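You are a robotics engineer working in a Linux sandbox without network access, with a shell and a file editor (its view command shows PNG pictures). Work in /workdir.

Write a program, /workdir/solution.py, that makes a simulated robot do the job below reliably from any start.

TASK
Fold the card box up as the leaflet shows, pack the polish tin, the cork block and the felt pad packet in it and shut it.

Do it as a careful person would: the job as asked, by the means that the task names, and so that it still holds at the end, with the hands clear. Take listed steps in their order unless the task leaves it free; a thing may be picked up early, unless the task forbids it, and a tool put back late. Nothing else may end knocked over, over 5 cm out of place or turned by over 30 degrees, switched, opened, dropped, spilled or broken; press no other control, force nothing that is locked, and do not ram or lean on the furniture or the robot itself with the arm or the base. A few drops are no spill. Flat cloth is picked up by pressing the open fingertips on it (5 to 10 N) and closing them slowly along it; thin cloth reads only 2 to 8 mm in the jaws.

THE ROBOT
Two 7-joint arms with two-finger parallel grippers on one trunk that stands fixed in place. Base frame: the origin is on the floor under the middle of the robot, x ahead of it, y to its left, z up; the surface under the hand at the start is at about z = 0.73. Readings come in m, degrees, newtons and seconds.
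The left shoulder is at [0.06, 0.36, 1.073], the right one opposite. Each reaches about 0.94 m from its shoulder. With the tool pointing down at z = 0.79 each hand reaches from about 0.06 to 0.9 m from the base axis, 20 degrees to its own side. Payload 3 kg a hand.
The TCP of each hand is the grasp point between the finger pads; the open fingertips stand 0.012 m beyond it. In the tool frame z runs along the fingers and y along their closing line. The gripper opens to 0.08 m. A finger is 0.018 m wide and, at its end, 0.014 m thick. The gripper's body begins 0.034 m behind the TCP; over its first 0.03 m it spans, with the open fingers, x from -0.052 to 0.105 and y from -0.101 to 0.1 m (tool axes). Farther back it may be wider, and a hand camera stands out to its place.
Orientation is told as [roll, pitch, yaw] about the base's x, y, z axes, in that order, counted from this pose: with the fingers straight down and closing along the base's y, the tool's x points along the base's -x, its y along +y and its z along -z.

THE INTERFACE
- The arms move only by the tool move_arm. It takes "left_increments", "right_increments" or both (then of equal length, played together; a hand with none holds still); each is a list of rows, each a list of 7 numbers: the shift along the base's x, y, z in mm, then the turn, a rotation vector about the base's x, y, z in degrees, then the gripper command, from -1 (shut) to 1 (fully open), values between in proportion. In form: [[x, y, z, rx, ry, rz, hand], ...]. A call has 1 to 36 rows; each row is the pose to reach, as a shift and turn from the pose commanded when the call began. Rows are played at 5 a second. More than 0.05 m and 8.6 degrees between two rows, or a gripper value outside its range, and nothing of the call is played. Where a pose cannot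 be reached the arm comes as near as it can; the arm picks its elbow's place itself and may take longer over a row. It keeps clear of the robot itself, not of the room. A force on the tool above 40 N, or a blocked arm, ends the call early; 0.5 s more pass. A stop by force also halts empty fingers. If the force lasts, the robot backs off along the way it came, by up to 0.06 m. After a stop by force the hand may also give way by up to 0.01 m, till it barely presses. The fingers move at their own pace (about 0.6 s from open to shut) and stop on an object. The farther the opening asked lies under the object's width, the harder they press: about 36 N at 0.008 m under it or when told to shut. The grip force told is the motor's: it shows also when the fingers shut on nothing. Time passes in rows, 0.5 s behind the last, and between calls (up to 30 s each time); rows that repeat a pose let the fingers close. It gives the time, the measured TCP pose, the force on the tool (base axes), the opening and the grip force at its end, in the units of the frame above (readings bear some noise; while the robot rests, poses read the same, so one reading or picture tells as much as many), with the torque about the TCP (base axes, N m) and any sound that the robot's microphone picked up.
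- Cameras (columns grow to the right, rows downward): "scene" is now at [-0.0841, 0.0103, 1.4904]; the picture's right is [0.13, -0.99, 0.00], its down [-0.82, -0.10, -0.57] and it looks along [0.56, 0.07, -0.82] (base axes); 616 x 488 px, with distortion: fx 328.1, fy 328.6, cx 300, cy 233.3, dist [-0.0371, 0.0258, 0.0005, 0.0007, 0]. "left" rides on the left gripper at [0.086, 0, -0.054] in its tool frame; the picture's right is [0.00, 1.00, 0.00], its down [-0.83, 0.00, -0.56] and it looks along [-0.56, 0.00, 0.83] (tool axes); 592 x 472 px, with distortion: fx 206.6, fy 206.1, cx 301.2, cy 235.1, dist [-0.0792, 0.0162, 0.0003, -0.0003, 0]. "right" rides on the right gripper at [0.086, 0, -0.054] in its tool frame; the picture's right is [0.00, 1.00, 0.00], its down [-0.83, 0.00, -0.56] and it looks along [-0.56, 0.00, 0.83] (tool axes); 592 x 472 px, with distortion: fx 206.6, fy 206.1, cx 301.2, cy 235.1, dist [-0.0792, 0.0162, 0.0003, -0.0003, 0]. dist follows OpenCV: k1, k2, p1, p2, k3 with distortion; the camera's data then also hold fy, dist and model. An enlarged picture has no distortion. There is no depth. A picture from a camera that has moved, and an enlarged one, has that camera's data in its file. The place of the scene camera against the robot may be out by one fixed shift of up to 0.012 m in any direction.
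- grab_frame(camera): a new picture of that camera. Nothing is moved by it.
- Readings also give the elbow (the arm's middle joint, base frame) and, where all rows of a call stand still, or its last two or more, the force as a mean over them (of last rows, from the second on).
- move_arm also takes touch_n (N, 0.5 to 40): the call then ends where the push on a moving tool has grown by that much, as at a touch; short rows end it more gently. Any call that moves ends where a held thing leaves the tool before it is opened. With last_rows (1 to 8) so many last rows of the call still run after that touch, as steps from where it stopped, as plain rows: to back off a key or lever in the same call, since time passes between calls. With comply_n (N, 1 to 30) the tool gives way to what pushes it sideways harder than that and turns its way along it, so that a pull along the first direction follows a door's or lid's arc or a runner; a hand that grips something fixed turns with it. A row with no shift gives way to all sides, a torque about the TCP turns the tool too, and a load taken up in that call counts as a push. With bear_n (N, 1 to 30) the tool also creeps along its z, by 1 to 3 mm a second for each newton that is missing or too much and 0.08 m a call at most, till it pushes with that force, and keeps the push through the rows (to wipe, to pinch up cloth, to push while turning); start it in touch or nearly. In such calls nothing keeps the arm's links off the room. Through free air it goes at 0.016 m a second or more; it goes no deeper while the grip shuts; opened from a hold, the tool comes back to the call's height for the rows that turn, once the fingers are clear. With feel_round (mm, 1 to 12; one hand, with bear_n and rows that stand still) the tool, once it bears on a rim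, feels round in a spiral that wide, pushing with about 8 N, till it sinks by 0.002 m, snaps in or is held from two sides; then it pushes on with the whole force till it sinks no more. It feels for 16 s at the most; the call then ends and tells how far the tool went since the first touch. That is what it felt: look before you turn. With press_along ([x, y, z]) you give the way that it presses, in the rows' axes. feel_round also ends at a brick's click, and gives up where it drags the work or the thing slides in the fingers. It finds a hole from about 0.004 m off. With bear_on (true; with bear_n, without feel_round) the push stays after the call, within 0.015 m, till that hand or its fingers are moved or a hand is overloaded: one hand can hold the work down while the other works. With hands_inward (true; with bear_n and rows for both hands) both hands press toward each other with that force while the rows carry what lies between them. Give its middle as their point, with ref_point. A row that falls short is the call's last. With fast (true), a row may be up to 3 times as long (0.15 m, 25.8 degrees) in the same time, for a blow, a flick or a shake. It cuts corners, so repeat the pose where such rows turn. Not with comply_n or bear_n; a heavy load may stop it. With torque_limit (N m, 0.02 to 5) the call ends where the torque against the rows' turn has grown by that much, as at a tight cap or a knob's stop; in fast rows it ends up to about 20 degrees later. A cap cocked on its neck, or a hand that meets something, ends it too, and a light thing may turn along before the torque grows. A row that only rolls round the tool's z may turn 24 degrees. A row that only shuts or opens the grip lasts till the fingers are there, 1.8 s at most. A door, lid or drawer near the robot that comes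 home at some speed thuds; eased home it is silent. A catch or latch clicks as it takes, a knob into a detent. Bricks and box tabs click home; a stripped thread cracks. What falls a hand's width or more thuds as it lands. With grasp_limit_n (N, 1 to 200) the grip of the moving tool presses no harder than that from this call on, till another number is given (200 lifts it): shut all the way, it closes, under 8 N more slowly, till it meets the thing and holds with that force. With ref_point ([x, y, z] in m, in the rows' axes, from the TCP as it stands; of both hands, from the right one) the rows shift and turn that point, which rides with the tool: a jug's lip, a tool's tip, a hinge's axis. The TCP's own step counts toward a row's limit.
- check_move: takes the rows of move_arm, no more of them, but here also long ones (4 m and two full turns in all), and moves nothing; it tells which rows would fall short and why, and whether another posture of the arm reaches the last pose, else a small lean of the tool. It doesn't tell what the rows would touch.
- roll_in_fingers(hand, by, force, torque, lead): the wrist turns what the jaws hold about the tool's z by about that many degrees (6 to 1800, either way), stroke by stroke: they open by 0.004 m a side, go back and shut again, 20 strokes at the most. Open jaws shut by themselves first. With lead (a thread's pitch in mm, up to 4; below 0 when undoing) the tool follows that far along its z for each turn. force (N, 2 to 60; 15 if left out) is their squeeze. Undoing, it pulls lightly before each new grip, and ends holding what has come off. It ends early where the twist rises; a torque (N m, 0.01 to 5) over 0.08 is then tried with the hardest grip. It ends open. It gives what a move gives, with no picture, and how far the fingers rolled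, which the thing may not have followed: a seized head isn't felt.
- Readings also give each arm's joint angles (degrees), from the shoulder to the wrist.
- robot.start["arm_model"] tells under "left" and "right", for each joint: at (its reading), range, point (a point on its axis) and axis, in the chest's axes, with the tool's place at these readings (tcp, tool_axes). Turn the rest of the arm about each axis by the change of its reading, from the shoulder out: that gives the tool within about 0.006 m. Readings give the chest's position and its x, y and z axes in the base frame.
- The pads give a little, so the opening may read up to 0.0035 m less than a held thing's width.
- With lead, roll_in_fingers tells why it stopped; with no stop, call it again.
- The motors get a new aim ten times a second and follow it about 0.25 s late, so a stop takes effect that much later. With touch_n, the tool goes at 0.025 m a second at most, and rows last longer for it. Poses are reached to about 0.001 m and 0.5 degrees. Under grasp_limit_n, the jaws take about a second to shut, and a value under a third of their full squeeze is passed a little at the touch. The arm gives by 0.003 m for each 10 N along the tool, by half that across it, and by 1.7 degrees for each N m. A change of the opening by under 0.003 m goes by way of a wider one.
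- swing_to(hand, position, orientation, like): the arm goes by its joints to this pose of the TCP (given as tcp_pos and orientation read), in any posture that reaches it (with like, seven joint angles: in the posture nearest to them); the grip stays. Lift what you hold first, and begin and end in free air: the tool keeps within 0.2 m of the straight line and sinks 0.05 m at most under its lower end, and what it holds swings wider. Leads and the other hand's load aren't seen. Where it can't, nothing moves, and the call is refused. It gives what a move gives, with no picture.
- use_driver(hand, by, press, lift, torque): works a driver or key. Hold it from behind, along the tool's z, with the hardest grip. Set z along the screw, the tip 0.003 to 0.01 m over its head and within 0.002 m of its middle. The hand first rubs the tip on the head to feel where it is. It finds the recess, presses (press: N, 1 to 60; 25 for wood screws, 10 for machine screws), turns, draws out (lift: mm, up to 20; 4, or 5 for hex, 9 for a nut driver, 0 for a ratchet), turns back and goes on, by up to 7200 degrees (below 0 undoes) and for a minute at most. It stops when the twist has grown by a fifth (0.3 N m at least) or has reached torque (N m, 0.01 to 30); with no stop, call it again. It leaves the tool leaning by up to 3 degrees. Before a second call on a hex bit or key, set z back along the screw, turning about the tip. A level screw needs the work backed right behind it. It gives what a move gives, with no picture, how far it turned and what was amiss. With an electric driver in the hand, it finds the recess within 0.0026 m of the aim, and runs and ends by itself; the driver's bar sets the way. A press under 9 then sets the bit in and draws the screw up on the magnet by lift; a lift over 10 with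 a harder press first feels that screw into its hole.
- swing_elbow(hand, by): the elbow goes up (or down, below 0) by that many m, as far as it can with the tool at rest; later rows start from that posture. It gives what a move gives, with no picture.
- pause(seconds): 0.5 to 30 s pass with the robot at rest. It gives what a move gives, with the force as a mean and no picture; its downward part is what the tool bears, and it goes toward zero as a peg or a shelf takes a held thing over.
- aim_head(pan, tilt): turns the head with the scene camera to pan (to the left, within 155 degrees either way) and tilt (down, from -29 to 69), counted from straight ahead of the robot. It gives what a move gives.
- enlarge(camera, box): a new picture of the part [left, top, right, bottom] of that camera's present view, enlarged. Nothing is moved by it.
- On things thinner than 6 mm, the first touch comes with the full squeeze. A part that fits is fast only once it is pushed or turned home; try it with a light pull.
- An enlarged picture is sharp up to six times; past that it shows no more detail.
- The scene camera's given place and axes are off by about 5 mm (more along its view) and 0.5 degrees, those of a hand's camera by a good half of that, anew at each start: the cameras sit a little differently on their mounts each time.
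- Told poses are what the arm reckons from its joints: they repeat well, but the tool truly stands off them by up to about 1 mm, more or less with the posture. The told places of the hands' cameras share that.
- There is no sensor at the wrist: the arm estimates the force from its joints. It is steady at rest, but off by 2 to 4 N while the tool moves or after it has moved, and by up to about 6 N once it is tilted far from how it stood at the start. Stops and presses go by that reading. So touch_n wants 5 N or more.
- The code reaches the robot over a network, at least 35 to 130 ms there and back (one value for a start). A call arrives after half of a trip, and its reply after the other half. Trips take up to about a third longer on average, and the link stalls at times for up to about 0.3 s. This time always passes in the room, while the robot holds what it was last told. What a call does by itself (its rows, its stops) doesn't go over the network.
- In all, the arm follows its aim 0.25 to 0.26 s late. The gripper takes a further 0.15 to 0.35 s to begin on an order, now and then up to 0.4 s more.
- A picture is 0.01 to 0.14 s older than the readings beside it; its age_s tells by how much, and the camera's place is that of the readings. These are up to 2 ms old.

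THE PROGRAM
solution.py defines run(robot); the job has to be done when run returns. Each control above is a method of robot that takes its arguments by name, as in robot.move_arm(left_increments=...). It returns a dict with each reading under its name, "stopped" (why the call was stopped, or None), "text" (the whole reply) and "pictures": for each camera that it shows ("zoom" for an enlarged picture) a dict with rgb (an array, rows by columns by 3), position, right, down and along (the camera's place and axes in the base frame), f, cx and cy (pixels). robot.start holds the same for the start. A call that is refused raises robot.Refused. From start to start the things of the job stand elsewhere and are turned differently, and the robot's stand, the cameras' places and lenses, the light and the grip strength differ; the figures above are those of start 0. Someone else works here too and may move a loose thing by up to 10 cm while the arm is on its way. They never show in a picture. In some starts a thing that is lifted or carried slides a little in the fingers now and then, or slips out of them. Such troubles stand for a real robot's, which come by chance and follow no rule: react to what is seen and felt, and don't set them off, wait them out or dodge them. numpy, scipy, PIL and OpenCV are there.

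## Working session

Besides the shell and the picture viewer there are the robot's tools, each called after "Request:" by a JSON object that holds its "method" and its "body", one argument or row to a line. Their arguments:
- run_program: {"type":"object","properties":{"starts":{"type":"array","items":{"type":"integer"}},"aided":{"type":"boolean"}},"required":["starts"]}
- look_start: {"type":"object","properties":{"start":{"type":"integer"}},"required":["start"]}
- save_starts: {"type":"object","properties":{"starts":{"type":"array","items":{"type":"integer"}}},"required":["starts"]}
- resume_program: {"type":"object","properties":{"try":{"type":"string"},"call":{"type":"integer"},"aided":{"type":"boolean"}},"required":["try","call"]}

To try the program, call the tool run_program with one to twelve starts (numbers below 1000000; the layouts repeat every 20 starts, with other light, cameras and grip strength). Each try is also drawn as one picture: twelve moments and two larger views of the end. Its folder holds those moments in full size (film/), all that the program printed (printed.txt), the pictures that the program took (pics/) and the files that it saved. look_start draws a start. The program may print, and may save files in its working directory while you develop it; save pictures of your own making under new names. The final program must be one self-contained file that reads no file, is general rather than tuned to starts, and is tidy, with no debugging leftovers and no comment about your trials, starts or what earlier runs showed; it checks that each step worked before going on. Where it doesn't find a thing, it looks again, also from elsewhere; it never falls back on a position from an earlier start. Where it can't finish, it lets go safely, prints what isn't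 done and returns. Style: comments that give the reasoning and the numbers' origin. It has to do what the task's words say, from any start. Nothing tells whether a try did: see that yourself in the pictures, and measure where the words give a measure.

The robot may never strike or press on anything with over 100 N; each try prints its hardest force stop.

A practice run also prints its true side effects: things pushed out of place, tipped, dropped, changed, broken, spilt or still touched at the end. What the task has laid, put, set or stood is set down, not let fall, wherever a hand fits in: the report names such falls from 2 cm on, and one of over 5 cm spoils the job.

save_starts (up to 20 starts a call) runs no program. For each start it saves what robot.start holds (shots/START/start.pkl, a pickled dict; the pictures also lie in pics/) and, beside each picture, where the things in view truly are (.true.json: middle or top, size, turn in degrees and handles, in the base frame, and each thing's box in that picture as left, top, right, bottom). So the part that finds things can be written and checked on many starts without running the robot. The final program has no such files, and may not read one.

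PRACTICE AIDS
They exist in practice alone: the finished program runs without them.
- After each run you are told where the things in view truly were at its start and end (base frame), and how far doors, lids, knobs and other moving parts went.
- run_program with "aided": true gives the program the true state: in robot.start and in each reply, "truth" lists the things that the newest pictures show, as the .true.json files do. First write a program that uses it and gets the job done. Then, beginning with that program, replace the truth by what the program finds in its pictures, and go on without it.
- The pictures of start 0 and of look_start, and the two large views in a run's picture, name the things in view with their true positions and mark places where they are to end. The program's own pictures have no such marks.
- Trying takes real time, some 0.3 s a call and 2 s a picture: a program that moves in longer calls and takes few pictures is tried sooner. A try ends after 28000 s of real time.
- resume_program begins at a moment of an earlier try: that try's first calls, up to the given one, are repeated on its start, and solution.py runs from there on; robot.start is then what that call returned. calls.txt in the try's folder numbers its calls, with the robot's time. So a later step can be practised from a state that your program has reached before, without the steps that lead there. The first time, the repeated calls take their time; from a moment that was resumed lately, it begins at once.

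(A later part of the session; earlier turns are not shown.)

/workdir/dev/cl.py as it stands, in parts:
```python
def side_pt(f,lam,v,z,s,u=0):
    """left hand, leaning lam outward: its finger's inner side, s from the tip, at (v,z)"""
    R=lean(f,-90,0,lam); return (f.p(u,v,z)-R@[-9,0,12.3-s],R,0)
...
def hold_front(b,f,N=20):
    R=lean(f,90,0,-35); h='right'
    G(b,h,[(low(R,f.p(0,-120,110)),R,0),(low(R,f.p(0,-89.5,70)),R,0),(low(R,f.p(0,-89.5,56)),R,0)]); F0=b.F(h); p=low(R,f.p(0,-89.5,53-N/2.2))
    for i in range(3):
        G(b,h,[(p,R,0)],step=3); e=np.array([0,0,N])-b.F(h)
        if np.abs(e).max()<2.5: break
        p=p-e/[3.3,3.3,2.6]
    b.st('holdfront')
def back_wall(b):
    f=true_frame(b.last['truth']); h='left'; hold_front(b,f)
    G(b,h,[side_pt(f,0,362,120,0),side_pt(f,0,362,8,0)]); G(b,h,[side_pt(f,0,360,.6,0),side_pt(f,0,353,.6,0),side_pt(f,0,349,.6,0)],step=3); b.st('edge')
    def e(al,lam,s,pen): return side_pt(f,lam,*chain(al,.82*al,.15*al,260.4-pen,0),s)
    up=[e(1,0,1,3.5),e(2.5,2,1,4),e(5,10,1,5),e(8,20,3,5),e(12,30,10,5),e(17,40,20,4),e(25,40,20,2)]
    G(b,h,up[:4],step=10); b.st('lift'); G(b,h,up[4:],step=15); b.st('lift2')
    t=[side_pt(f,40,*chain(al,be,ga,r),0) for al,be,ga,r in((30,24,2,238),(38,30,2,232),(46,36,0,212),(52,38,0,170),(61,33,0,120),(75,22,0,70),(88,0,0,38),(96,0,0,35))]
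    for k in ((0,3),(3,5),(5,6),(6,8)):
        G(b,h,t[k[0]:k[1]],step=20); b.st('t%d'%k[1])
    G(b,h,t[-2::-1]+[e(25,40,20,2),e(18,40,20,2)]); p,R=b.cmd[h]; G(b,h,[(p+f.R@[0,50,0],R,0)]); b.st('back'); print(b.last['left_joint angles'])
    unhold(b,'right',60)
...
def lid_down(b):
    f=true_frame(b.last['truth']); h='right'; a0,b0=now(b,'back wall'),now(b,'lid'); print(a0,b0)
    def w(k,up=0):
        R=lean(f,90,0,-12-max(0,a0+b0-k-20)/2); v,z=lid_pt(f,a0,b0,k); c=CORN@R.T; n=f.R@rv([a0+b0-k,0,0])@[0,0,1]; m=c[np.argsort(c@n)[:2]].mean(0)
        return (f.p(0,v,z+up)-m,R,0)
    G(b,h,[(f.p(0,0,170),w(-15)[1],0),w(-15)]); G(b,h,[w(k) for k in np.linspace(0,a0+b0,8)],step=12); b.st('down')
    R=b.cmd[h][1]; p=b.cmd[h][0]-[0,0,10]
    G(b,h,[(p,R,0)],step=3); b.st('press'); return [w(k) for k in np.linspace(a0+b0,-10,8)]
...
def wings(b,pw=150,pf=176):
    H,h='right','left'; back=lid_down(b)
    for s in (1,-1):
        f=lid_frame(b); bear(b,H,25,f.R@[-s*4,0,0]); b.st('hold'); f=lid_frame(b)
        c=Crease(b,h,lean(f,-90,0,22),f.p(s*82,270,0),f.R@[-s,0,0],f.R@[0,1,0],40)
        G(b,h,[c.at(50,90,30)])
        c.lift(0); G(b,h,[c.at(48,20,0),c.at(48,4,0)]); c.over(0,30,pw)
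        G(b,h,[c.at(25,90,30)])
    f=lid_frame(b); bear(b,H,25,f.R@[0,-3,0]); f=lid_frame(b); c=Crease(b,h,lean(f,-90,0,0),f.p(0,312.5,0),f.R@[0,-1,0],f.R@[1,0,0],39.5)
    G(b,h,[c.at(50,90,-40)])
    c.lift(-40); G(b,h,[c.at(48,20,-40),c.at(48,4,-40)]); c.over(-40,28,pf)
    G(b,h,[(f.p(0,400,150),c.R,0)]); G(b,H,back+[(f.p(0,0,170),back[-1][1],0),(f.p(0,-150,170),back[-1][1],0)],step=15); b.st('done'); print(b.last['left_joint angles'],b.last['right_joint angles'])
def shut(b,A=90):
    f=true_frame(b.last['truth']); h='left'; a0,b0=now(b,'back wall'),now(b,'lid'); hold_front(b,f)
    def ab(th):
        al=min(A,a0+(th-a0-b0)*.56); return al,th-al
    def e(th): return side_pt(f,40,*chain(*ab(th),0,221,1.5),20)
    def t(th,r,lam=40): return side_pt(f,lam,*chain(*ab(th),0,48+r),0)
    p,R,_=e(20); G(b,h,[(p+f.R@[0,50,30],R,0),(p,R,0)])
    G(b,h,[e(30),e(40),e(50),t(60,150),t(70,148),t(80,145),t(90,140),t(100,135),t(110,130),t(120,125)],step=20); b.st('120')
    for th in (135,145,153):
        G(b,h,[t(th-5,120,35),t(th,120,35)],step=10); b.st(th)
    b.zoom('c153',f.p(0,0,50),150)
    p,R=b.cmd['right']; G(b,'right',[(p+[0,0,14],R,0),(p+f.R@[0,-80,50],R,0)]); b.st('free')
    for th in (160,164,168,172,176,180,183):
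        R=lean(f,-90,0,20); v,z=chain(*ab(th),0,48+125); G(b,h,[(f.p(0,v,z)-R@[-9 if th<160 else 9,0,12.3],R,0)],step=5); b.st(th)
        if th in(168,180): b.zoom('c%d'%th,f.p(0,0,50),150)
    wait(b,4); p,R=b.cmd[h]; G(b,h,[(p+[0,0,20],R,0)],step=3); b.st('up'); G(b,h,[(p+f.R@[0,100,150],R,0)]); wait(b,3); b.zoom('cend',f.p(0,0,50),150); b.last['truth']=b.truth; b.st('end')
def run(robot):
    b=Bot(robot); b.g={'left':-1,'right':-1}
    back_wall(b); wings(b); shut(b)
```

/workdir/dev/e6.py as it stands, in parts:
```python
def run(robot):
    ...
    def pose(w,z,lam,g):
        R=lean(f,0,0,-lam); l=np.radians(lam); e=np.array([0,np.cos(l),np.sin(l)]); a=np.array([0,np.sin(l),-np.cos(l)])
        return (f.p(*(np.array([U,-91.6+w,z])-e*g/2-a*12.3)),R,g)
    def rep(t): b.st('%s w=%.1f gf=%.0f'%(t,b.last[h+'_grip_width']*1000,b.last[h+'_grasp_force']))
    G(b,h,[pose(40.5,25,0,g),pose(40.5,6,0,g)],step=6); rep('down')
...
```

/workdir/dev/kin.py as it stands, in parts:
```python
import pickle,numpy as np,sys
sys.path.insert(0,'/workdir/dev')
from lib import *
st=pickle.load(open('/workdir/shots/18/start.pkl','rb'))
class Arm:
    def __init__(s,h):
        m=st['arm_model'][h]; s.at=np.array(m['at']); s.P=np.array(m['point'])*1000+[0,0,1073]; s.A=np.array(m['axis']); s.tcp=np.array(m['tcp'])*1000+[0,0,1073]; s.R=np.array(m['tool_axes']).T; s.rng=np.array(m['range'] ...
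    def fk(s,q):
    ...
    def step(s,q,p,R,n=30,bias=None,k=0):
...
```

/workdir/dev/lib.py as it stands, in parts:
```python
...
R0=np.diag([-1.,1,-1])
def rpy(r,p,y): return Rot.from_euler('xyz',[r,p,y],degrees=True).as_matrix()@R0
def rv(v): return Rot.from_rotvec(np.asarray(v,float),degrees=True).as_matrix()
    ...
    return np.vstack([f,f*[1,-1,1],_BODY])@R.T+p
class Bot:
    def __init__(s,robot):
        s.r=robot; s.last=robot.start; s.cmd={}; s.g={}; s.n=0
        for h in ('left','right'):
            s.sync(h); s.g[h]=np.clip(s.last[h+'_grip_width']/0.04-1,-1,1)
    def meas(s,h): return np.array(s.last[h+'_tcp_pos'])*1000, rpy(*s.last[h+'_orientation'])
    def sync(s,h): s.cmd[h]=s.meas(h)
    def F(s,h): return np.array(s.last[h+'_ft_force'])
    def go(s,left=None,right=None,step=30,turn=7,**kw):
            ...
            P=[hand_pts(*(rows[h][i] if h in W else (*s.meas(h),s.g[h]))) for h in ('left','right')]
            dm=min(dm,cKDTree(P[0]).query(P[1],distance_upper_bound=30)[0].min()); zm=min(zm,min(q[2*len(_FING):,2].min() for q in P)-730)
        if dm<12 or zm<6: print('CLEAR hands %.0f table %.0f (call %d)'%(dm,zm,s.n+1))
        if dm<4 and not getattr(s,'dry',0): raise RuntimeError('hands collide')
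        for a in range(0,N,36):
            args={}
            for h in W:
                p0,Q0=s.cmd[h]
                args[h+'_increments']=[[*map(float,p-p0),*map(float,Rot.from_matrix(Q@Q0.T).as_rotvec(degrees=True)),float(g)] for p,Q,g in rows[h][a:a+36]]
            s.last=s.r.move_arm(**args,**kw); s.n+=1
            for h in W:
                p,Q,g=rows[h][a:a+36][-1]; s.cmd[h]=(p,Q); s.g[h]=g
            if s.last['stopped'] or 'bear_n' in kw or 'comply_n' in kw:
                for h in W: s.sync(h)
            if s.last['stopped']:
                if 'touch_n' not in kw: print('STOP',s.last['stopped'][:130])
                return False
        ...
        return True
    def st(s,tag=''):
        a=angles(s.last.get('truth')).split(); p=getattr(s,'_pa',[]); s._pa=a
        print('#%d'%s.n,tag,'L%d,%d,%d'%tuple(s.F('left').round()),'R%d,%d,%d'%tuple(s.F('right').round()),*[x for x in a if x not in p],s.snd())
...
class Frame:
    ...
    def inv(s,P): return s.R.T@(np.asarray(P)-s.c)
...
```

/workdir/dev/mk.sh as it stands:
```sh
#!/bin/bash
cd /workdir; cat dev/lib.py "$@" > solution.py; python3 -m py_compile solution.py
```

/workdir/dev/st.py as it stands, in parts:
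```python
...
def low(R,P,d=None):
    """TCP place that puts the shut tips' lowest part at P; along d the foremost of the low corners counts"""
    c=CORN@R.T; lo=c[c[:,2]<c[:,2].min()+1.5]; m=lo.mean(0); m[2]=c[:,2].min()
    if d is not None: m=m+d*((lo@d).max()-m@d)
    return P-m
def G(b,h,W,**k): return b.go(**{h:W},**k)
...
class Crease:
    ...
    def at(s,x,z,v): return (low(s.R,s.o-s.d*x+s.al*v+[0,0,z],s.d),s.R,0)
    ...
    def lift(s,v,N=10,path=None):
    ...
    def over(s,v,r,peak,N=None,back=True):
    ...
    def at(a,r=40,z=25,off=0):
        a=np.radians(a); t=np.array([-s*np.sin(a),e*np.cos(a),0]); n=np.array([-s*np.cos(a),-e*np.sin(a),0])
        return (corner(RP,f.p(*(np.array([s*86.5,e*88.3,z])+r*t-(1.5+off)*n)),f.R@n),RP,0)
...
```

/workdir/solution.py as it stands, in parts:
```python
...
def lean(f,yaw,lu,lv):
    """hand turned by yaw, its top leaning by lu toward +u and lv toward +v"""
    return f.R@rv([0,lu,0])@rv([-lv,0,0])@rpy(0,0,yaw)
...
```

View /workdir/tmp/m.png

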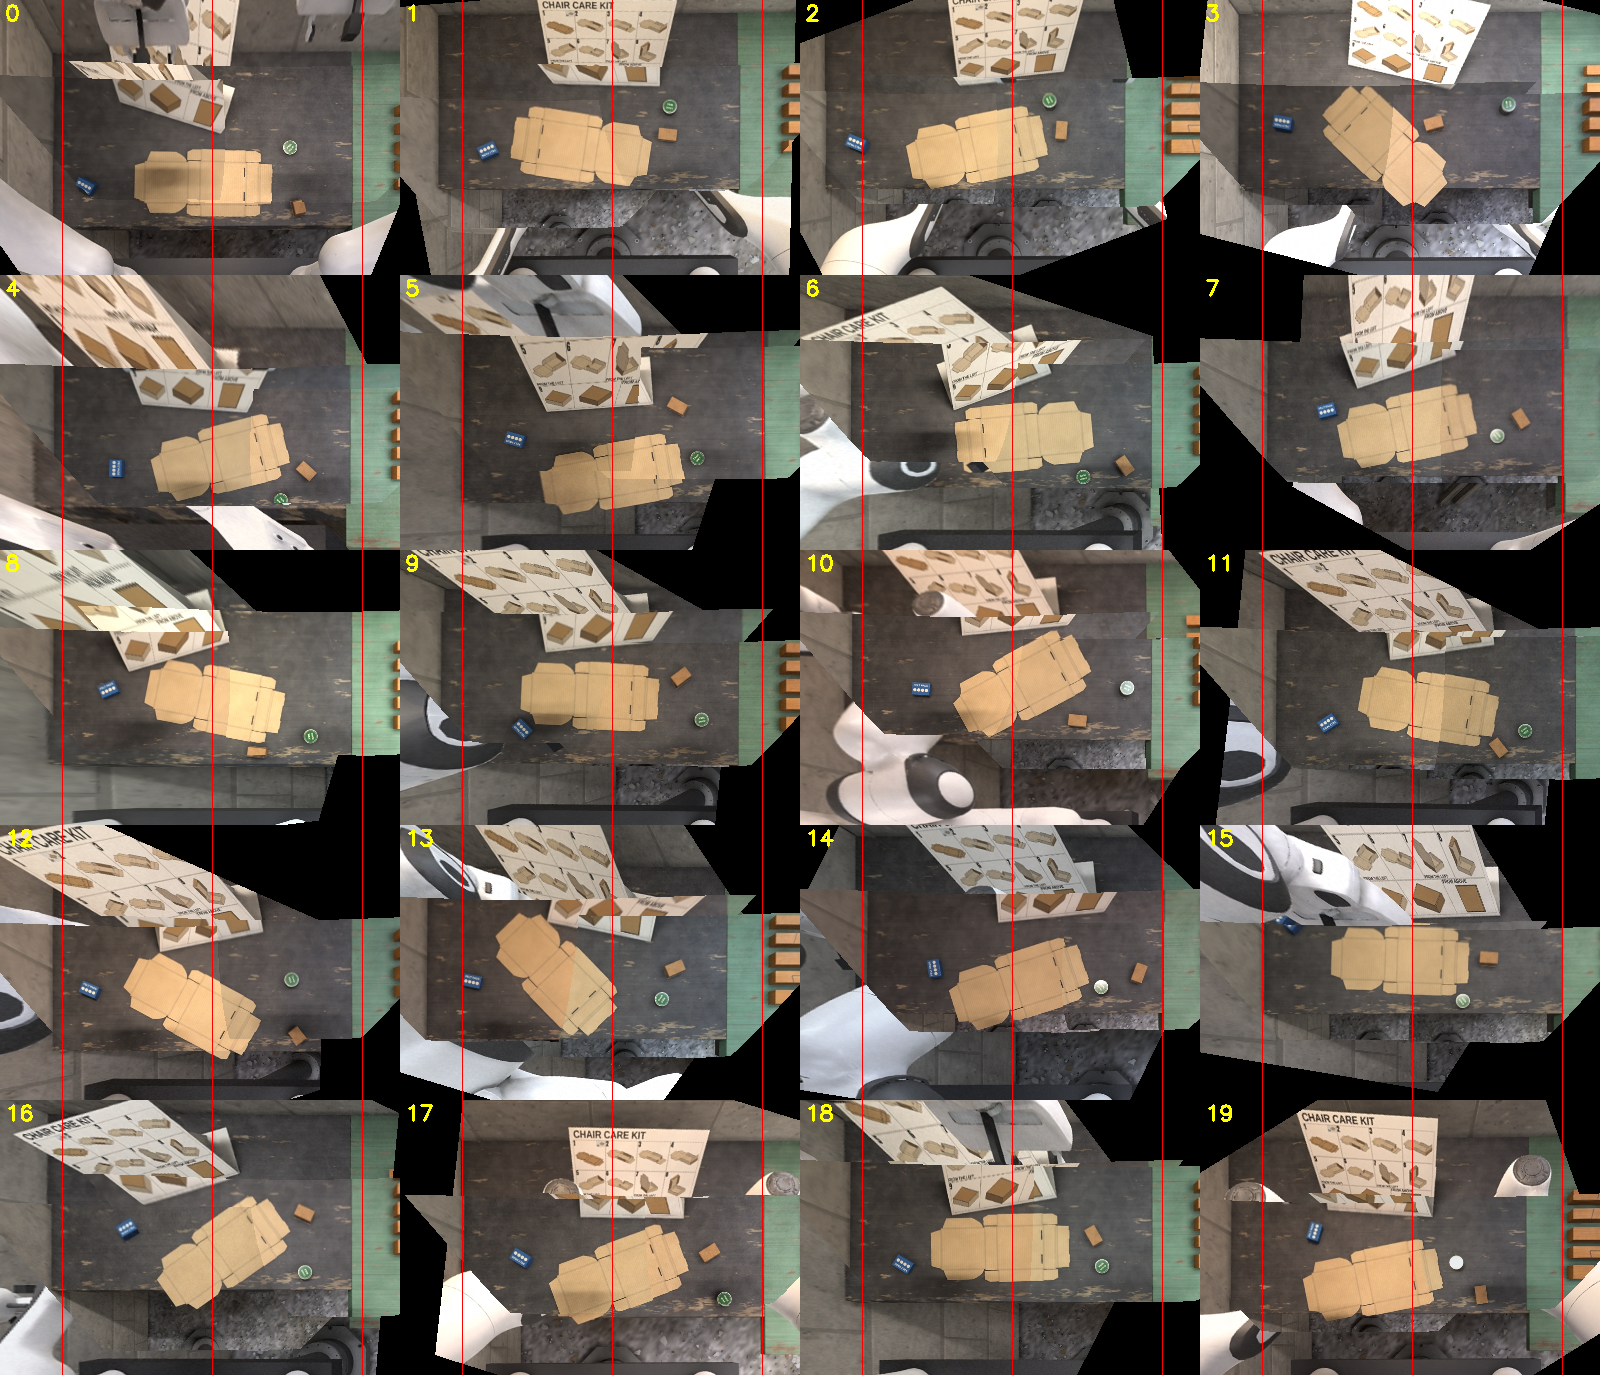

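```bash
cd /workdir
python3 - <<'E'
s=open('/workdir/dev/lib.py').read()
s=s.replace("    def st(s,tag=''):","""    def ik(s,h,p,R,q3):
        m=s.model[h]; at,P0,A0=np.array(m['at']),np.array(m['point'])*1000,np.array(m['axis'])
        p=p-[0,0,1073]; d=p-P0[0]; head=-np.degrees(np.arctan2(d[1],d[0])); yaw=np.degrees(np.arctan2(-R[0,1],R[1,1]))
        q=np.array([head-q3/2,30,q3,110,0,40,yaw+head]); free=[0,1,3,4,5,6]
        for it in range(40):
            Q,t,P,A=np.eye(3),np.zeros(3),[],[]
            for i in range(7):
                P.append(Q@P0[i]+t); A.append(Q@A0[i]); T=rv(A[i]*(q[i]-at[i])); Q=T@Q; t=T@(t-P[i])+P[i]
            tcp=Q@m['tcp']*1000+t
            e=np.r_[(p-tcp)/1000,Rot.from_matrix(R@(Q@np.array(m['tool_axes']).T).T).as_rotvec()]
            J=np.vstack([np.cross(A,tcp-P).T/1000,np.array(A).T])[:,free]
            dq=np.linalg.solve(J.T@J+1e-4*np.eye(6),J.T@e); q[free]+=np.degrees(dq)*min(1,.3/(abs(dq).max()+1e-9))
            if abs(dq).max()<1e-3: break
        return q
    def swing(s,h,p,R,q3=0):
        q=s.ik(h,np.asarray(p,float),R,q3); t=s.last['clock']
        s.last=s.r.swing_to(hand=h,position=[float(x) for x in np.asarray(p)/1000],orientation=[float(x) for x in Rot.from_matrix(R@R0).as_euler('xyz',degrees=True)],like=[float(x) for x in q]); s.n+=1
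        s.sync(h)
        if not getattr(s,'dry',0): print(' swing',h,'%.1fs'%(s.last['clock']-t),q.round(),np.round(s.last[h+'_joint angles']),s.cmd[h][0]-p,s.last['stopped'])
    def st(s,tag=''):""")
s=s.replace("s.g={}; s.n=0","s.g={}; s.n=0; s.model=robot.start.get('arm_model',MODEL)")
import pickle
m=pickle.load(open('/workdir/shots/18/start.pkl','rb'))['arm_model']
s=s.replace("class Bot:","MODEL=%r\nclass Bot:"%m)
open('/workdir/dev/lib.py','w').write(s)
s=open('/workdir/dev/cl.py').read()
s=s.replace("    G(b,h,[(low(R,f.p(0,-120,110)),R,0),","    b.swing(h,low(R,f.p(0,-130,130)),R,Q3['hf'])\n    G(b,h,[(low(R,f.p(0,-120,110)),R,0),")
s=s.replace("    G(b,h,[side_pt(f,0,362,120,0),side_pt(f,0,362,8,0)])","    b.swing(h,*side_pt(f,0,362,110,0)[:2],Q3['bw']); G(b,h,[side_pt(f,0,362,8,0)])")
s=s.replace("    G(b,h,[(f.p(0,0,170),w(-15)[1],0),w(-15)])","    b.swing(h,f.p(0,60,170),w(-15)[1],Q3['ld']); G(b,h,[w(-15)])")
s=s.replace("        G(b,h,[c.at(50,90,30)])\n","        b.swing(h,*c.at(50,100,30)[:2],Q3['w%d'%s])\n")
s=s.replace("    G(b,h,[c.at(50,90,-40)])\n","    b.swing(h,*c.at(50,100,-40)[:2],Q3['fl'])\n")
s=s.replace("G(b,h,[(p+f.R@[0,50,30],R,0),(p,R,0)])","b.swing(h,p+f.R@[0,45,40],R,Q3['sh']); G(b,h,[(p,R,0)])")
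s="Q3={'hf':0,'bw':0,'ld':0,'w1':0,'w-1':0,'fl':0,'sh':0}\n"+s
open('/workdir/dev/cl.py','w').write(s)
E
cat > dev/sim.py <<'E'
# kinematic dry run: min-norm IK, capsules
import sys; sys.path.insert(0,'/workdir/dev'); sys.path.insert(0,'/workdir')
from caps import *
ARM={'left':AL,'right':AR}
class Robot:
    def __init__(s,f,floor=None):
        s.q={h:ARM[h].at.copy() for h in ARM}; s.f=f; s.t=0; s.log=[]; s.pose={h:ARM[h].fk(s.q[h])[:2] for h in ARM}; s.tag=''; s.start=s.reply(); s.start['arm_model']=st['arm_model']
    def reply(s):
        r={'clock':s.t,'stopped':None,'text':'','truth':[]}
        for h in ARM:
            p,R=s.pose[h]; r[h+'_tcp_pos']=list(p/1000); r[h+'_orientation']=list(Rot.from_matrix(R@R0).as_euler('xyz',degrees=True)); r[h+'_joint angles']=list(s.q[h].round(1))
            u,v,z=s.f.inv(p); top=53 if getattr(s,'wall',1) and -105<v<-75 and abs(u)<60 and z>35 else 3
            r[h+'_ft_force']=[0,0,max(0,top+14-z)*2.6]; r[h+'_grip_width']=0.009; r[h+'_grasp_force']=30
        return r
    def note(s,err):
        S={h:spheres(ARM[h],s.q[h]) for h in ARM}
        lim=min(min((s.q[h]-ARM[h].rng[:,0]).min(),(ARM[h].rng[:,1]-s.q[h]).min()) for h in ARM)
        s.log.append((s.tag,gap(S['left'],S['right']),(S['left'][:,1]+S['left'][:,3]).max(),lim,err,min(s.q[h][5] for h in ARM),max((S[h][:,0]+S[h][:,3]-(S[h][:,2]-730)*.51).max() for h in ARM)))
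    def move_arm(s,**k):
        W={h:k[h+'_increments'] for h in ARM if h+'_increments' in k}; P0=dict(s.pose); n=len(next(iter(W.values())))
        for i in range(n):
            e=0
            for h in W:
                r=W[h][i]; s.pose[h]=(P0[h][0]+r[:3],rv(r[3:6])@P0[h][1]); s.q[h],e1,_=ARM[h].step(s.q[h],*s.pose[h],n=4); e=max(e,e1)
            if i%2==0 or i==n-1: s.note(e)
        s.t+=n/5+.6; return s.reply()
    def swing_to(s,hand,position,orientation,like):
        q0=s.q[hand]; q1=np.array(like); s.pose[hand]=(np.array(position)*1000,rpy(*orientation))
        for t in np.linspace(0,1,6): s.q[hand]=q0+(q1-q0)*t; s.note(0)
        s.q[hand],e,_=ARM[hand].step(q1,*s.pose[hand]); s.note(e); s.t+=2.5; return s.reply()
    def pause(s,seconds): s.t+=seconds; return s.reply()
    def table(s):
        out={}
        for t,*x in s.log: out.setdefault(t,[]).append(x)
        return {t:(np.min(x,0)[0],np.max(x,0)[1],np.min(x,0)[2],np.max(x,0)[3],np.min(x,0)[4],np.max(x,0)[5]-s.f.c[0]) for t,x in out.items()}
E
cat > tmp/s1.py <<'E'
import sys; sys.path.insert(0,'dev')
from sim import *
import solution as S, io, contextlib
S.Bot.dry=1; S.Bot.zoom=lambda s,*a,**k: setattr(s,'truth',[]); S.Bot.st=lambda s,t='':None; S.Crease.x=lambda s:s.L
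sw=S.Bot.swing
def swing(s,h,p,R,q3=0):
    s.r.tag='%d%s'%(len(set(l[0] for l in s.r.log)),h[0]); sw(s,h,p,R,q3)
S.Bot.swing=swing
S.now=lambda b,n:{'back wall':33,'lid':13}[n]
for cx,cy in eval(sys.argv[1]):
    f=S.Frame((cx,cy),0); S.true_frame=lambda t:f; S.lid_frame=lambda b:f
    if len(sys.argv)>2: S.Q3.update(eval(sys.argv[2]))
    r=Robot(f)
    with contextlib.redirect_stdout(io.StringIO()): S.run(r)
    print(cx,cy,'t',r.t,'(gap, ymax, lim, err, q6min, xmax)')
    for t,x in r.table().items(): print('  ',t,np.round(x))
E
dev/mk.sh dev/st.py dev/cl.py; time python3 tmp/s1.py "[(523,0),(410,-60),(560,-60)]"
```

```text
523 0 t 177.79999999999995 (gap, ymax, lim, err, q6min, xmax)
   0r [167. 479.  38.   0.  30.  49.]
   1l [139. 584.  29.   0.  10.  66.]
   2r [ 96. 584.  36.   0.  23.  73.]
   3l [  4. 584.  36.   0.  27. 211.]
   4l [-26. 480.   8.   0.  19. 143.]
   5l [ -3. 523.  13.   0.   6.  69.]
   6r [396. 523.  30.   0.  30.  49.]
   7l [ 37. 526.  30.   0.  18.  49.]
410 -60 t 177.79999999999995 (gap, ymax, lim, err, q6min, xmax)
   0r [258. 479.  16.   0.  30.  78.]
   1l [139. 665.   9.   0. -15.  78.]
   2r [ 96. 663.  12.   0.  15.  73.]
   3l [  4. 663.  12.   0.  17. 211.]
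   4l [-48. 487.  -8.  86.  17. 143.]
   5l [ -3. 491.   0.   0.  -6.  69.]
   6r [412. 491.   9.   0.  25.  49.]
   7l [ 37. 491.   9.   0.   9.  49.]
560 -60 t 177.79999999999995 (gap, ymax, lim, err, q6min, xmax)
   0r [212. 479.  42.   0.  33.  49.]
   1l [139. 576.  37.   0.  10.  66.]
   2r [ 96. 576.  41.   0.  26.  73.]
   3l [  4. 576.  41.   0.  28. 211.]
   4l [-26. 480.  15.   0.  18. 143.]
   5l [ -5. 480.  20.   0.  11.  69.]
   6r [406. 480.  37.   0.  32.  49.]
   7l [ 37. 485.  37.   0.  24.  49.]
real	0m3.422s
user	0m3.432s
sys	0m0.073s
```

```bash
cd /workdir && cat > tmp/s2.py <<'E'
import sys; sys.path.insert(0,'dev')
from sim import *
import solution as S
for mir in (0,1):
 for cx,cy in ((410,-60),(560,-60)):
  f=S.Frame((cx,cy if not mir else 60),180*mir); r=Robot(f); b=S.Bot(r)
  H,h=('right','left') if not mir else ('left','right')
  RH=S.lean(f,90,0,-12); ph=S.low(RH,f.p(0,180,3))
  print('mirror',mir,cx)
  for qr in (-60,-30,0,30,60):
    q=b.ik(H,ph,RH,qr); sh=spheres(ARM[H],q); o='%4d %s y%4d:'%(qr,q.round(),(sh[:,1]+sh[:,3]).max())
    for ql in (-30,0,30):
      g=[]
      for u in(-130,-60,60,130):
        R=S.lean(f,-90,0,28); q2=b.ik(h,S.low(R,f.p(u,278,1)),R,ql); s2=spheres(ARM[h],q2); g.append((gap(sh,s2),(s2[:,1]+s2[:,3]).max(),q2[5],q2[3]))
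      g=np.array(g); o+='  [%d] gap %d y %d q6 %d q4 %d'%(ql,g[:,0].min(),g[:,1].max(),g[:,2].min(),g[:,3].max())
    print(o)
E
python3 tmp/s2.py
```

```text
mirror 0 410
 -60 [111.  68. -60. 113.  92.  54. 270.] y 212:  [-30] gap -27 y 463 q6 36 q4 164  [0] gap -26 y 478 q6 26 q4 163  [30] gap -27 y 512 q6 13 q4 161
 -30 [ 86.  46. -30. 114.  66.  28. 276.] y 204:  [-30] gap -17 y 463 q6 36 q4 164  [0] gap -16 y 478 q6 26 q4 163  [30] gap -18 y 512 q6 13 q4 161
   0 [ 56.  39.   0. 118.  29.  14. -62.] y 169:  [-30] gap 21 y 463 q6 36 q4 164  [0] gap 20 y 478 q6 26 q4 163  [30] gap 21 y 512 q6 13 q4 161
  30 [ 31.  33.  30. 139.  51.  -4. -84.] y 107:  [-30] gap 79 y 463 q6 36 q4 164  [0] gap 76 y 478 q6 26 q4 163  [30] gap 67 y 512 q6 13 q4 161
  60 [-13.  21.  60. 151. -13.   5. -27.] y  67:  [-30] gap 123 y 463 q6 36 q4 164  [0] gap 122 y 478 q6 26 q4 163  [30] gap 123 y 512 q6 13 q4 161
mirror 0 560
 -60 [ 89.  76. -60.  89.  87.  60. 271.] y 218:  [-30] gap -21 y 469 q6 38 q4 145  [0] gap -19 y 479 q6 26 q4 145  [30] gap -9 y 536 q6 13 q4 146
 -30 [ 69.  57. -30.  91.  56.  39. 278.] y 200:  [-30] gap -10 y 469 q6 38 q4 145  [0] gap -8 y 479 q6 26 q4 145  [30] gap 0 y 536 q6 13 q4 146
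   0 [ 44.  51.   0.  94.  19.  28. -62.] y 169:  [-30] gap 26 y 469 q6 38 q4 145  [0] gap 27 y 479 q6 26 q4 145  [30] gap 30 y 536 q6 13 q4 146
  30 [ 16.  57.  30.  94. -30.  30. -32.] y 169:  [-30] gap 33 y 469 q6 38 q4 145  [0] gap 33 y 479 q6 26 q4 145  [30] gap 33 y 536 q6 13 q4 146
  60 [ -5.  78.  60.  90. -72.  49. -15.] y 169:  [-30] gap 33 y 469 q6 38 q4 145  [0] gap 33 y 479 q6 26 q4 145  [30] gap 33 y 536 q6 13 q4 146
mirror 1 410
 -60 [111.  68. -60. 113.  92.  54. -90.] y 441:  [-30] gap 33 y -79 q6 36 q4 164  [0] gap 33 y -156 q6 26 q4 163  [30] gap 33 y -156 q6 13 q4 161
 -30 [ 86.  46. -30. 114.  66.  28. -84.] y 423:  [-30] gap 33 y -79 q6 36 q4 164  [0] gap 33 y -156 q6 26 q4 163  [30] gap 33 y -156 q6 13 q4 161
   0 [ 56.  39.   0. 118.  29.  14. -62.] y 453:  [-30] gap 33 y -79 q6 36 q4 164  [0] gap 33 y -156 q6 26 q4 163  [30] gap 33 y -156 q6 13 q4 161
  30 [ 19.  47.  30. 117. -44.  18. -10.] y 476:  [-30] gap 33 y -79 q6 36 q4 164  [0] gap 33 y -156 q6 26 q4 163  [30] gap 33 y -156 q6 13 q4 161
  60 [ -8.  71.  60. 113. -84.  44.   8.] y 479:  [-30] gap 33 y -79 q6 36 q4 164  [0] gap 33 y -156 q6 26 q4 163  [30] gap 33 y -156 q6 13 q4 161
mirror 1 560
 -60 [ 89.  76. -60.  89.  87.  60. -89.] y 421:  [-30] gap 22 y -60 q6 38 q4 145  [0] gap 22 y -157 q6 26 q4 145  [30] gap 20 y -156 q6 13 q4 146
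 -30 [ 69.  57. -30.  91.  56.  39. -82.] y 441:  [-30] gap 33 y -60 q6 38 q4 145  [0] gap 33 y -157 q6 26 q4 145  [30] gap 30 y -156 q6 13 q4 146
   0 [ 44.  51.   0.  94.  19.  28. -62.] y 463:  [-30] gap 33 y -60 q6 38 q4 145  [0] gap 33 y -157 q6 26 q4 145  [30] gap 33 y -156 q6 13 q4 146
  30 [ 16.  57.  30.  94. -30.  30. -32.] y 477:  [-30] gap 33 y -60 q6 38 q4 145  [0] gap 33 y -157 q6 26 q4 145  [30] gap 33 y -156 q6 13 q4 146
  60 [ -5.  78.  60.  90. -72.  49. -15.] y 479:  [-30] gap 33 y -60 q6 38 q4 145  [0] gap 33 y -157 q6 26 q4 145  [30] gap 33 y -156 q6 13 q4 146
```

```bash
cd /workdir && python3 - <<'E'
s=open('/workdir/dev/cl.py').read()
s=s.replace("Q3={'hf':0,'bw':0,'ld':0,'w1':0,'w-1':0,'fl':0,'sh':0}","Q3={'hf':0,'bw':-25,'ld':25,'w1':-20,'w-1':-20,'fl':-20,'sh':-20}")
s=s.replace("k,r=60)","k,r=50)").replace("lean(f,-90,0,22),f.p(s*82,270,0)","lean(f,-90,0,28),f.p(s*82,278,0)")
s=s.replace("c.at(50,100,-40)","c.at(50,100,25)").replace("c.lift(-40); G(b,h,[c.at(48,20,-40),c.at(48,4,-40)]); c.over(-40,28,pf)","c.lift(25); c.R=lean(f,-90,0,15); G(b,h,[c.at(48,20,25),c.at(48,2,25)]); c.over(25,28,pf)")
s=s.replace("up=[e(1,0,1,3.5),e(2.5,2,1,4),e(5,10,1,5),e(8,20,3,5),e(12,30,10,5),e(17,40,20,4),e(25,40,20,2)]","up=[e(1,0,1,3),e(2.5,2,1,2.5),e(5,10,1,2),e(8,20,3,2),e(12,30,10,2),e(17,40,20,2),e(25,40,20,2)]")
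open('/workdir/dev/cl.py','w').write(s)
E
dev/mk.sh dev/st.py dev/cl.py; python3 tmp/s1.py "[(523,0),(420,-60)]"
```

```text
523 0 t 177.59999999999997 (gap, ymax, lim, err, q6min, xmax)
   0r [167. 479.  38.   0.  30.  49.]
   1l [139. 532.  30.   0.  13.  66.]
   2r [108. 532.  38.   0.  14.  73.]
   3l [ 27. 532.  38.   0.  30. 213.]
   4l [ 25. 488.   9.   0.  30. 144.]
   5l [  6. 530.  14.   0.  15.  91.]
   6r [410. 530.  32.   0.  30.  49.]
   7l [ 37. 530.  32.   0.  23.  49.]
420 -60 t 177.59999999999997 (gap, ymax, lim, err, q6min, xmax)
   0r [253. 479.  18.   0.  30.  68.]
   1l [139. 494.  11.   0.   1.  68.]
   2r [108. 494.  18.   0.   8.  73.]
   3l [ 27. 494.  18.   0.  16. 213.]
   4l [  3. 521.  -7.  79.  16. 144.]
   5l [  6. 497.   0.   0.   3.  91.]
   6r [411. 479.  13.   0.  30.  49.]
   7l [ 37. 481.  13.   0.  14.  49.]
```

Request:
{"method": "resume_program", "body": {
  "try": "023_start18",
  "call": 115,
  "aided": true
}}

```text
start 18: the program crashed; ended at 348 s after 66 calls; force stops 2, the hardest at 43 N; side effects: care box lid is still touched; care box flap is still touched; felt pad packet was let fall 3 cm into its place; picture: runs/026_start18/film.png
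truly, at the start (base frame, m): card box middle [0.617, -0.029, 0.731], turned 1.0 degrees; polish tin middle [0.541, -0.353, 0.74], turned 129.0 degrees; card box inside top [0.617, -0.027, 0.733], turned 1.0 degrees; cork block middle [0.659, -0.32, 0.739], turned 30.0 degrees; felt pad packet middle [0.55, 0.424, 0.74], turned 58.0 degrees; card box lid middle [0.612, 0.198, 0.731], turned to 0.0 degrees (shut 90.0, open 0.0); card box right lid wing middle [0.713, 0.203, 0.731], turned to 0.0 degrees (shut 90.0, open 0.0); card box left lid wing middle [0.511, 0.199, 0.731], turned to 0.0 degrees (shut 90.0, open 0.0); card box back wall middle [0.615, 0.087, 0.731], turned to -0.0 degrees (shut 90.0, open 0.0); card box lid flap middle [0.61, 0.303, 0.731], turned to 0.0 degrees (shut 90.0, open 0.0); card box right back ear middle [0.725, 0.089, 0.731], turned to 0.0 degrees (shut 90.0, open 0.0); card box left back ear middle [0.504, 0.084, 0.731], turned to 0.0 degrees (shut 90.0, open 0.0); card box inner wall middle [0.621, -0.199, 0.731], turned to 0.0 degrees (shut 90.0, open 0.0); leaflet middle [0.875, 0.05, 0.863], turned -80.0 degrees; card box wall top middle [0.62, -0.172, 0.731], turned to -0.0 degrees (shut 90.0, open 0.0); card box front wall middle [0.62, -0.144, 0.731], turned to -0.0 degrees (shut 90.0, open 0.0)
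truly, at the end (base frame, m): card box middle [0.522, 0.011, 0.732], turned 1.0 degrees; polish tin middle [0.541, -0.353, 0.74], turned 129.0 degrees; card box inside top [0.522, 0.013, 0.734], turned 1.0 degrees; cork block middle [0.659, -0.32, 0.739], turned 30.0 degrees; card box lid flap middle [0.515, 0.332, 0.75], turned to 63.7 degrees (shut 90.0, open 0.0); card box lid middle [0.517, 0.237, 0.732], turned to 2.1 degrees (shut 90.0, open 0.0); card box back wall middle [0.519, 0.127, 0.732], turned to -2.4 degrees (shut 90.0, open 0.0); card box right lid wing middle [0.601, 0.242, 0.75], turned to 82.9 degrees (shut 90.0, open 0.0); card box left lid wing middle [0.432, 0.238, 0.75], turned to 82.6 degrees (shut 90.0, open 0.0); card box right back ear middle [0.58, 0.103, 0.757], turned to 85.0 degrees (shut 90.0, open 0.0); card box left back ear middle [0.461, 0.099, 0.757], turned to 86.3 degrees (shut 90.0, open 0.0); card box right side middle [0.609, 0.013, 0.756], turned to 90.0 degrees (shut 90.0, open 0.0); card box left side middle [0.436, 0.009, 0.756], turned to 90.3 degrees (shut 90.0, open 0.0); card box inner wall middle [0.524, -0.074, 0.756], turned to 89.5 degrees (shut 90.0, open 0.0); card box wall top middle [0.524, -0.078, 0.78], turned to 89.6 degrees (shut 90.0, open 0.0); card box front wall middle [0.524, -0.081, 0.756], turned to 89.4 degrees (shut 90.0, open 0.0)
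truly, parts that move: card box lid turns from 90 (shut) to 0 (open) degrees: 0 at the start, 0 to 76 on the way, 2.1 at the end; card box right lid wing turns from 90 (shut) to 0 (open) degrees: 0 at the start, 0 to 144.3 on the way, 82.9 at the end; card box left lid wing turns from 90 (shut) to 0 (open) degrees: 0 at the start, 0 to 143.7 on the way, 82.6 at the end; card box back wall turns from 90 (shut) to 0 (open) degrees: -0 at the start, -2.6 to -0 on the way, -2.4 at the end; card box lid flap turns from 90 (shut) to 0 (open) degrees: 0 at the start, 0 to 83.2 on the way, 63.7 at the end; card box right back ear turns from 90 (shut) to 0 (open) degrees: 0 at the start, 0 to 85.2 on the way, 85 at the end; card box left back ear turns from 90 (shut) to 0 (open) degrees: 0 at the start, 0 to 86.6 on the way, 86.3 at the end; card box inner wall turns from 90 (shut) to 0 (open) degrees: 0 at the start, 0 to 90.9 on the way, 89.5 at the end
-2,24 526,13,732 lid=2 Rw=11 
#31 top L3,0,-2 R-6,-2,24 Rw=50 
#33 peak L1,-1,8 R-5,-2,23 Rw=144 
#34 held L1,-1,8 R-5,-2,23 
#35 rel L0,0,3 R-5,-2,23 Rw=83 
#38 hold L0,1,2 R2,0,25 
 swing left 2.1s [  23.   -7.  -20.  168.   60.   30. -140.] [  18.   -7.  -15.  168.   62.   30. -141.] [ 0.2 -0.4 -0.3] None
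#44 edge -3.4 F 8.9 pen 3.5 z 0.5 L-9,2,5 R4,-1,23 525,11,732 y2 
#45 lift L-9,4,1 R5,-2,22 523,11,732 y1 Lw=27 
#47 rel L0,1,2 R5,-2,23 Lw=9 
#48 top L-6,0,-2 R6,-2,23 Lw=45 
#50 peak L-1,0,8 R5,-2,24 Lw=143 
#51 held L-1,0,7 R5,-2,23 Lw=144 
#52 rel L0,1,3 R4,-2,24 Lw=83 
 swing left 2.0s [  19.   14.  -20.  141.   11.   26. -100.] [ 17.  14. -18. 141.  10.  26. -99.] [0.1 0.4 0.1] None
STOP stopped in row 4 (left hand): the force on the tool passed its limit at 40 N (the readings are from after the stop); the commanded
STOP stopped in row 7 (left hand): the force on the tool passed its limit at 43 N (the readings are from after the stop); the commanded
#61 edge -17.7 F 1.0 pen 3.3 z -0.1 L0,1,1 R1,-1,2 y2 bw=-2 
#62 lift L0,1,1 R-1,-3,7 y1 lid=6 fl=76 
#64 rel L2,0,0 R1,-3,4 y2 lid=2 fl=63 
#65 top L0,3,2 R1,-2,5 522,11,732 y1 t0 lid=4 fl=83 
CLEAR hands 1 table 37 (call 67)
Traceback (most recent call last):
  File "solution.py", line 302, in run
    back_wall(b); wings(b); shut(b)
                  ~~~~~^^^
  File "solution.py", line 282, in wings
    c.lift(25); c.R=lean(f,-90,0,15); G(b,h,[c.at(48,20,25),c.at(48,2,25)]); c.over(25,28,pf)
                                                                             ~~~~~~^^^^^^^^^^
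  File "solution.py", line 188, in over
    G(b,h,[s.at(L+3,3,v)]+[s.edge(a,3,9+max(0,a-40)/20,v) for a in(18,30,40,50,60,70,80)]+[s.face(a,r,v,2) for a in list(range(90,peak,10))+[peak]],step=10); b.st('peak')
    ~^^^^^^^^^^^^^^^^^^^^^^^^^^^^^^^^^^^^^^^^^^^^^^^^^^^^^^^^^^^^^^^^^^^^^^^^^^^^^^^^^^^^^^^^^^^^^^^^^^^^^^^^^^^^^^^^^^^^^^^^^^^^^^^^^^^^^^^^^^^^^^^^^^^^^^^
  File "solution.py", line 143, in G
    def G(b,h,W,**k): return b.go(**{h:W},**k)
                             ~~~~^^^^^^^^^^^^^
  File "solution.py", line 56, in go
    if dm<4 and not getattr(s,'dry',0): raise RuntimeError('hands collide')
                                        ^^^^^^^^^^^^^^^^^^^^^^^^^^^^^^^^^^^
RuntimeError: hands collide
```

```bash
cd /workdir; cut -c1-170 runs/026_start18/printed.txt | head -32
```

```text
 swing right 5.2s [ 21.  14.   0. 135.  64.  37. 234.] [-66.  82.  78. 134. -72.  46. -36.] [ 0.4  0.7 -0.5] None
#4 holdfront L0,1,2 R0,-2,18 box 523,2,732 y2 t0 Rs=90 Ls=90 Lfe=90 Rbe=85 Lbe=87 fw=89 wt=88 iw=91 
 swing left 2.4s [ 25.   9. -25. 147.   9.  25. -96.] [ 22.   9. -23. 147.   8.  25. -96.] [ 0.2  0.2 -0.2] None
#7 edge L0,9,2 R0,-2,21 
#8 lift L-1,6,3 R1,-5,20 524,0,731 Lbe=86 fw=90 lid=10 fl=2 
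#9 lift2 L1,3,3 R1,-4,20 524,-1,731 fw=91 lid=29 fl=55 
#10 t3 L0,2,6 R0,-3,20 fw=90 lid=76 fl=60 
#11 t5 L0,1,1 R2,-3,18 524,-2,731 Rbe=85 wt=90 iw=90 lid=27 
#12 t6 L-1,0,2 R1,-3,20 lid=26 
#13 t8 L0,-1,3 R2,-2,18 524,-2,732 lid=11 
#15 back L0,0,2 R1,-3,19 524,-2,731 lid=18 fl=63 
[-19.6, 14.0, 7.8, 139.2, 53.2, 49.3, -143.6]
0 18.4
 swing right 2.9s [ 16.  24.  25. 120.  11.  27. -63.] [ 15.  24.  26. 120.  11.  27. -63.] [-0.1  0.   0.2] None
#19 down L0,0,2 R0,-1,5 524,13,749 t6 bw=-2 lid=9 fl=62 
#20 press L0,0,2 R-5,-9,22 
#22 hold L0,0,2 R-4,-2,24 524,13,748 
 swing left 1.7s [  17.   31.  -20.  113.   53.   51. -128.] [  14.   31.  -17.  113.   51.   50. -127.] [-0.8  0.3  0.1] None
#27 edge -2.9 F 8.7 pen 3.3 z 1.7 L9,2,1 R-4,-3,24 525,13,739 t2 lid=5 Rw=2 
#28 lift L8,3,-1 R-6,-3,25 526,13,736 y3 t1 bw=-3 lid=4 Rw=30 
#30 rel L0,1,2 R-6,-2,24 526,13,732 lid=2 Rw=11 
#31 top L3,0,-2 R-6,-2,24 Rw=50 
#33 peak L1,-1,8 R-5,-2,23 Rw=144 
#34 held L1,-1,8 R-5,-2,23 
#35 rel L0,0,3 R-5,-2,23 Rw=83 
#38 hold L0,1,2 R2,0,25 
 swing left 2.1s [  23.   -7.  -20.  168.   60.   30. -140.] [  18.   -7.  -15.  168.   62.   30. -141.] [ 0.2 -0.4 -0.3] None
#44 edge -3.4 F 8.9 pen 3.5 z 0.5 L-9,2,5 R4,-1,23 525,11,732 y2 
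#45 lift L-9,4,1 R5,-2,22 523,11,732 y1 Lw=27 
#47 rel L0,1,2 R5,-2,23 Lw=9 
#48 top L-6,0,-2 R6,-2,23 Lw=45 
#50 peak L-1,0,8 R5,-2,24 Lw=143 
```

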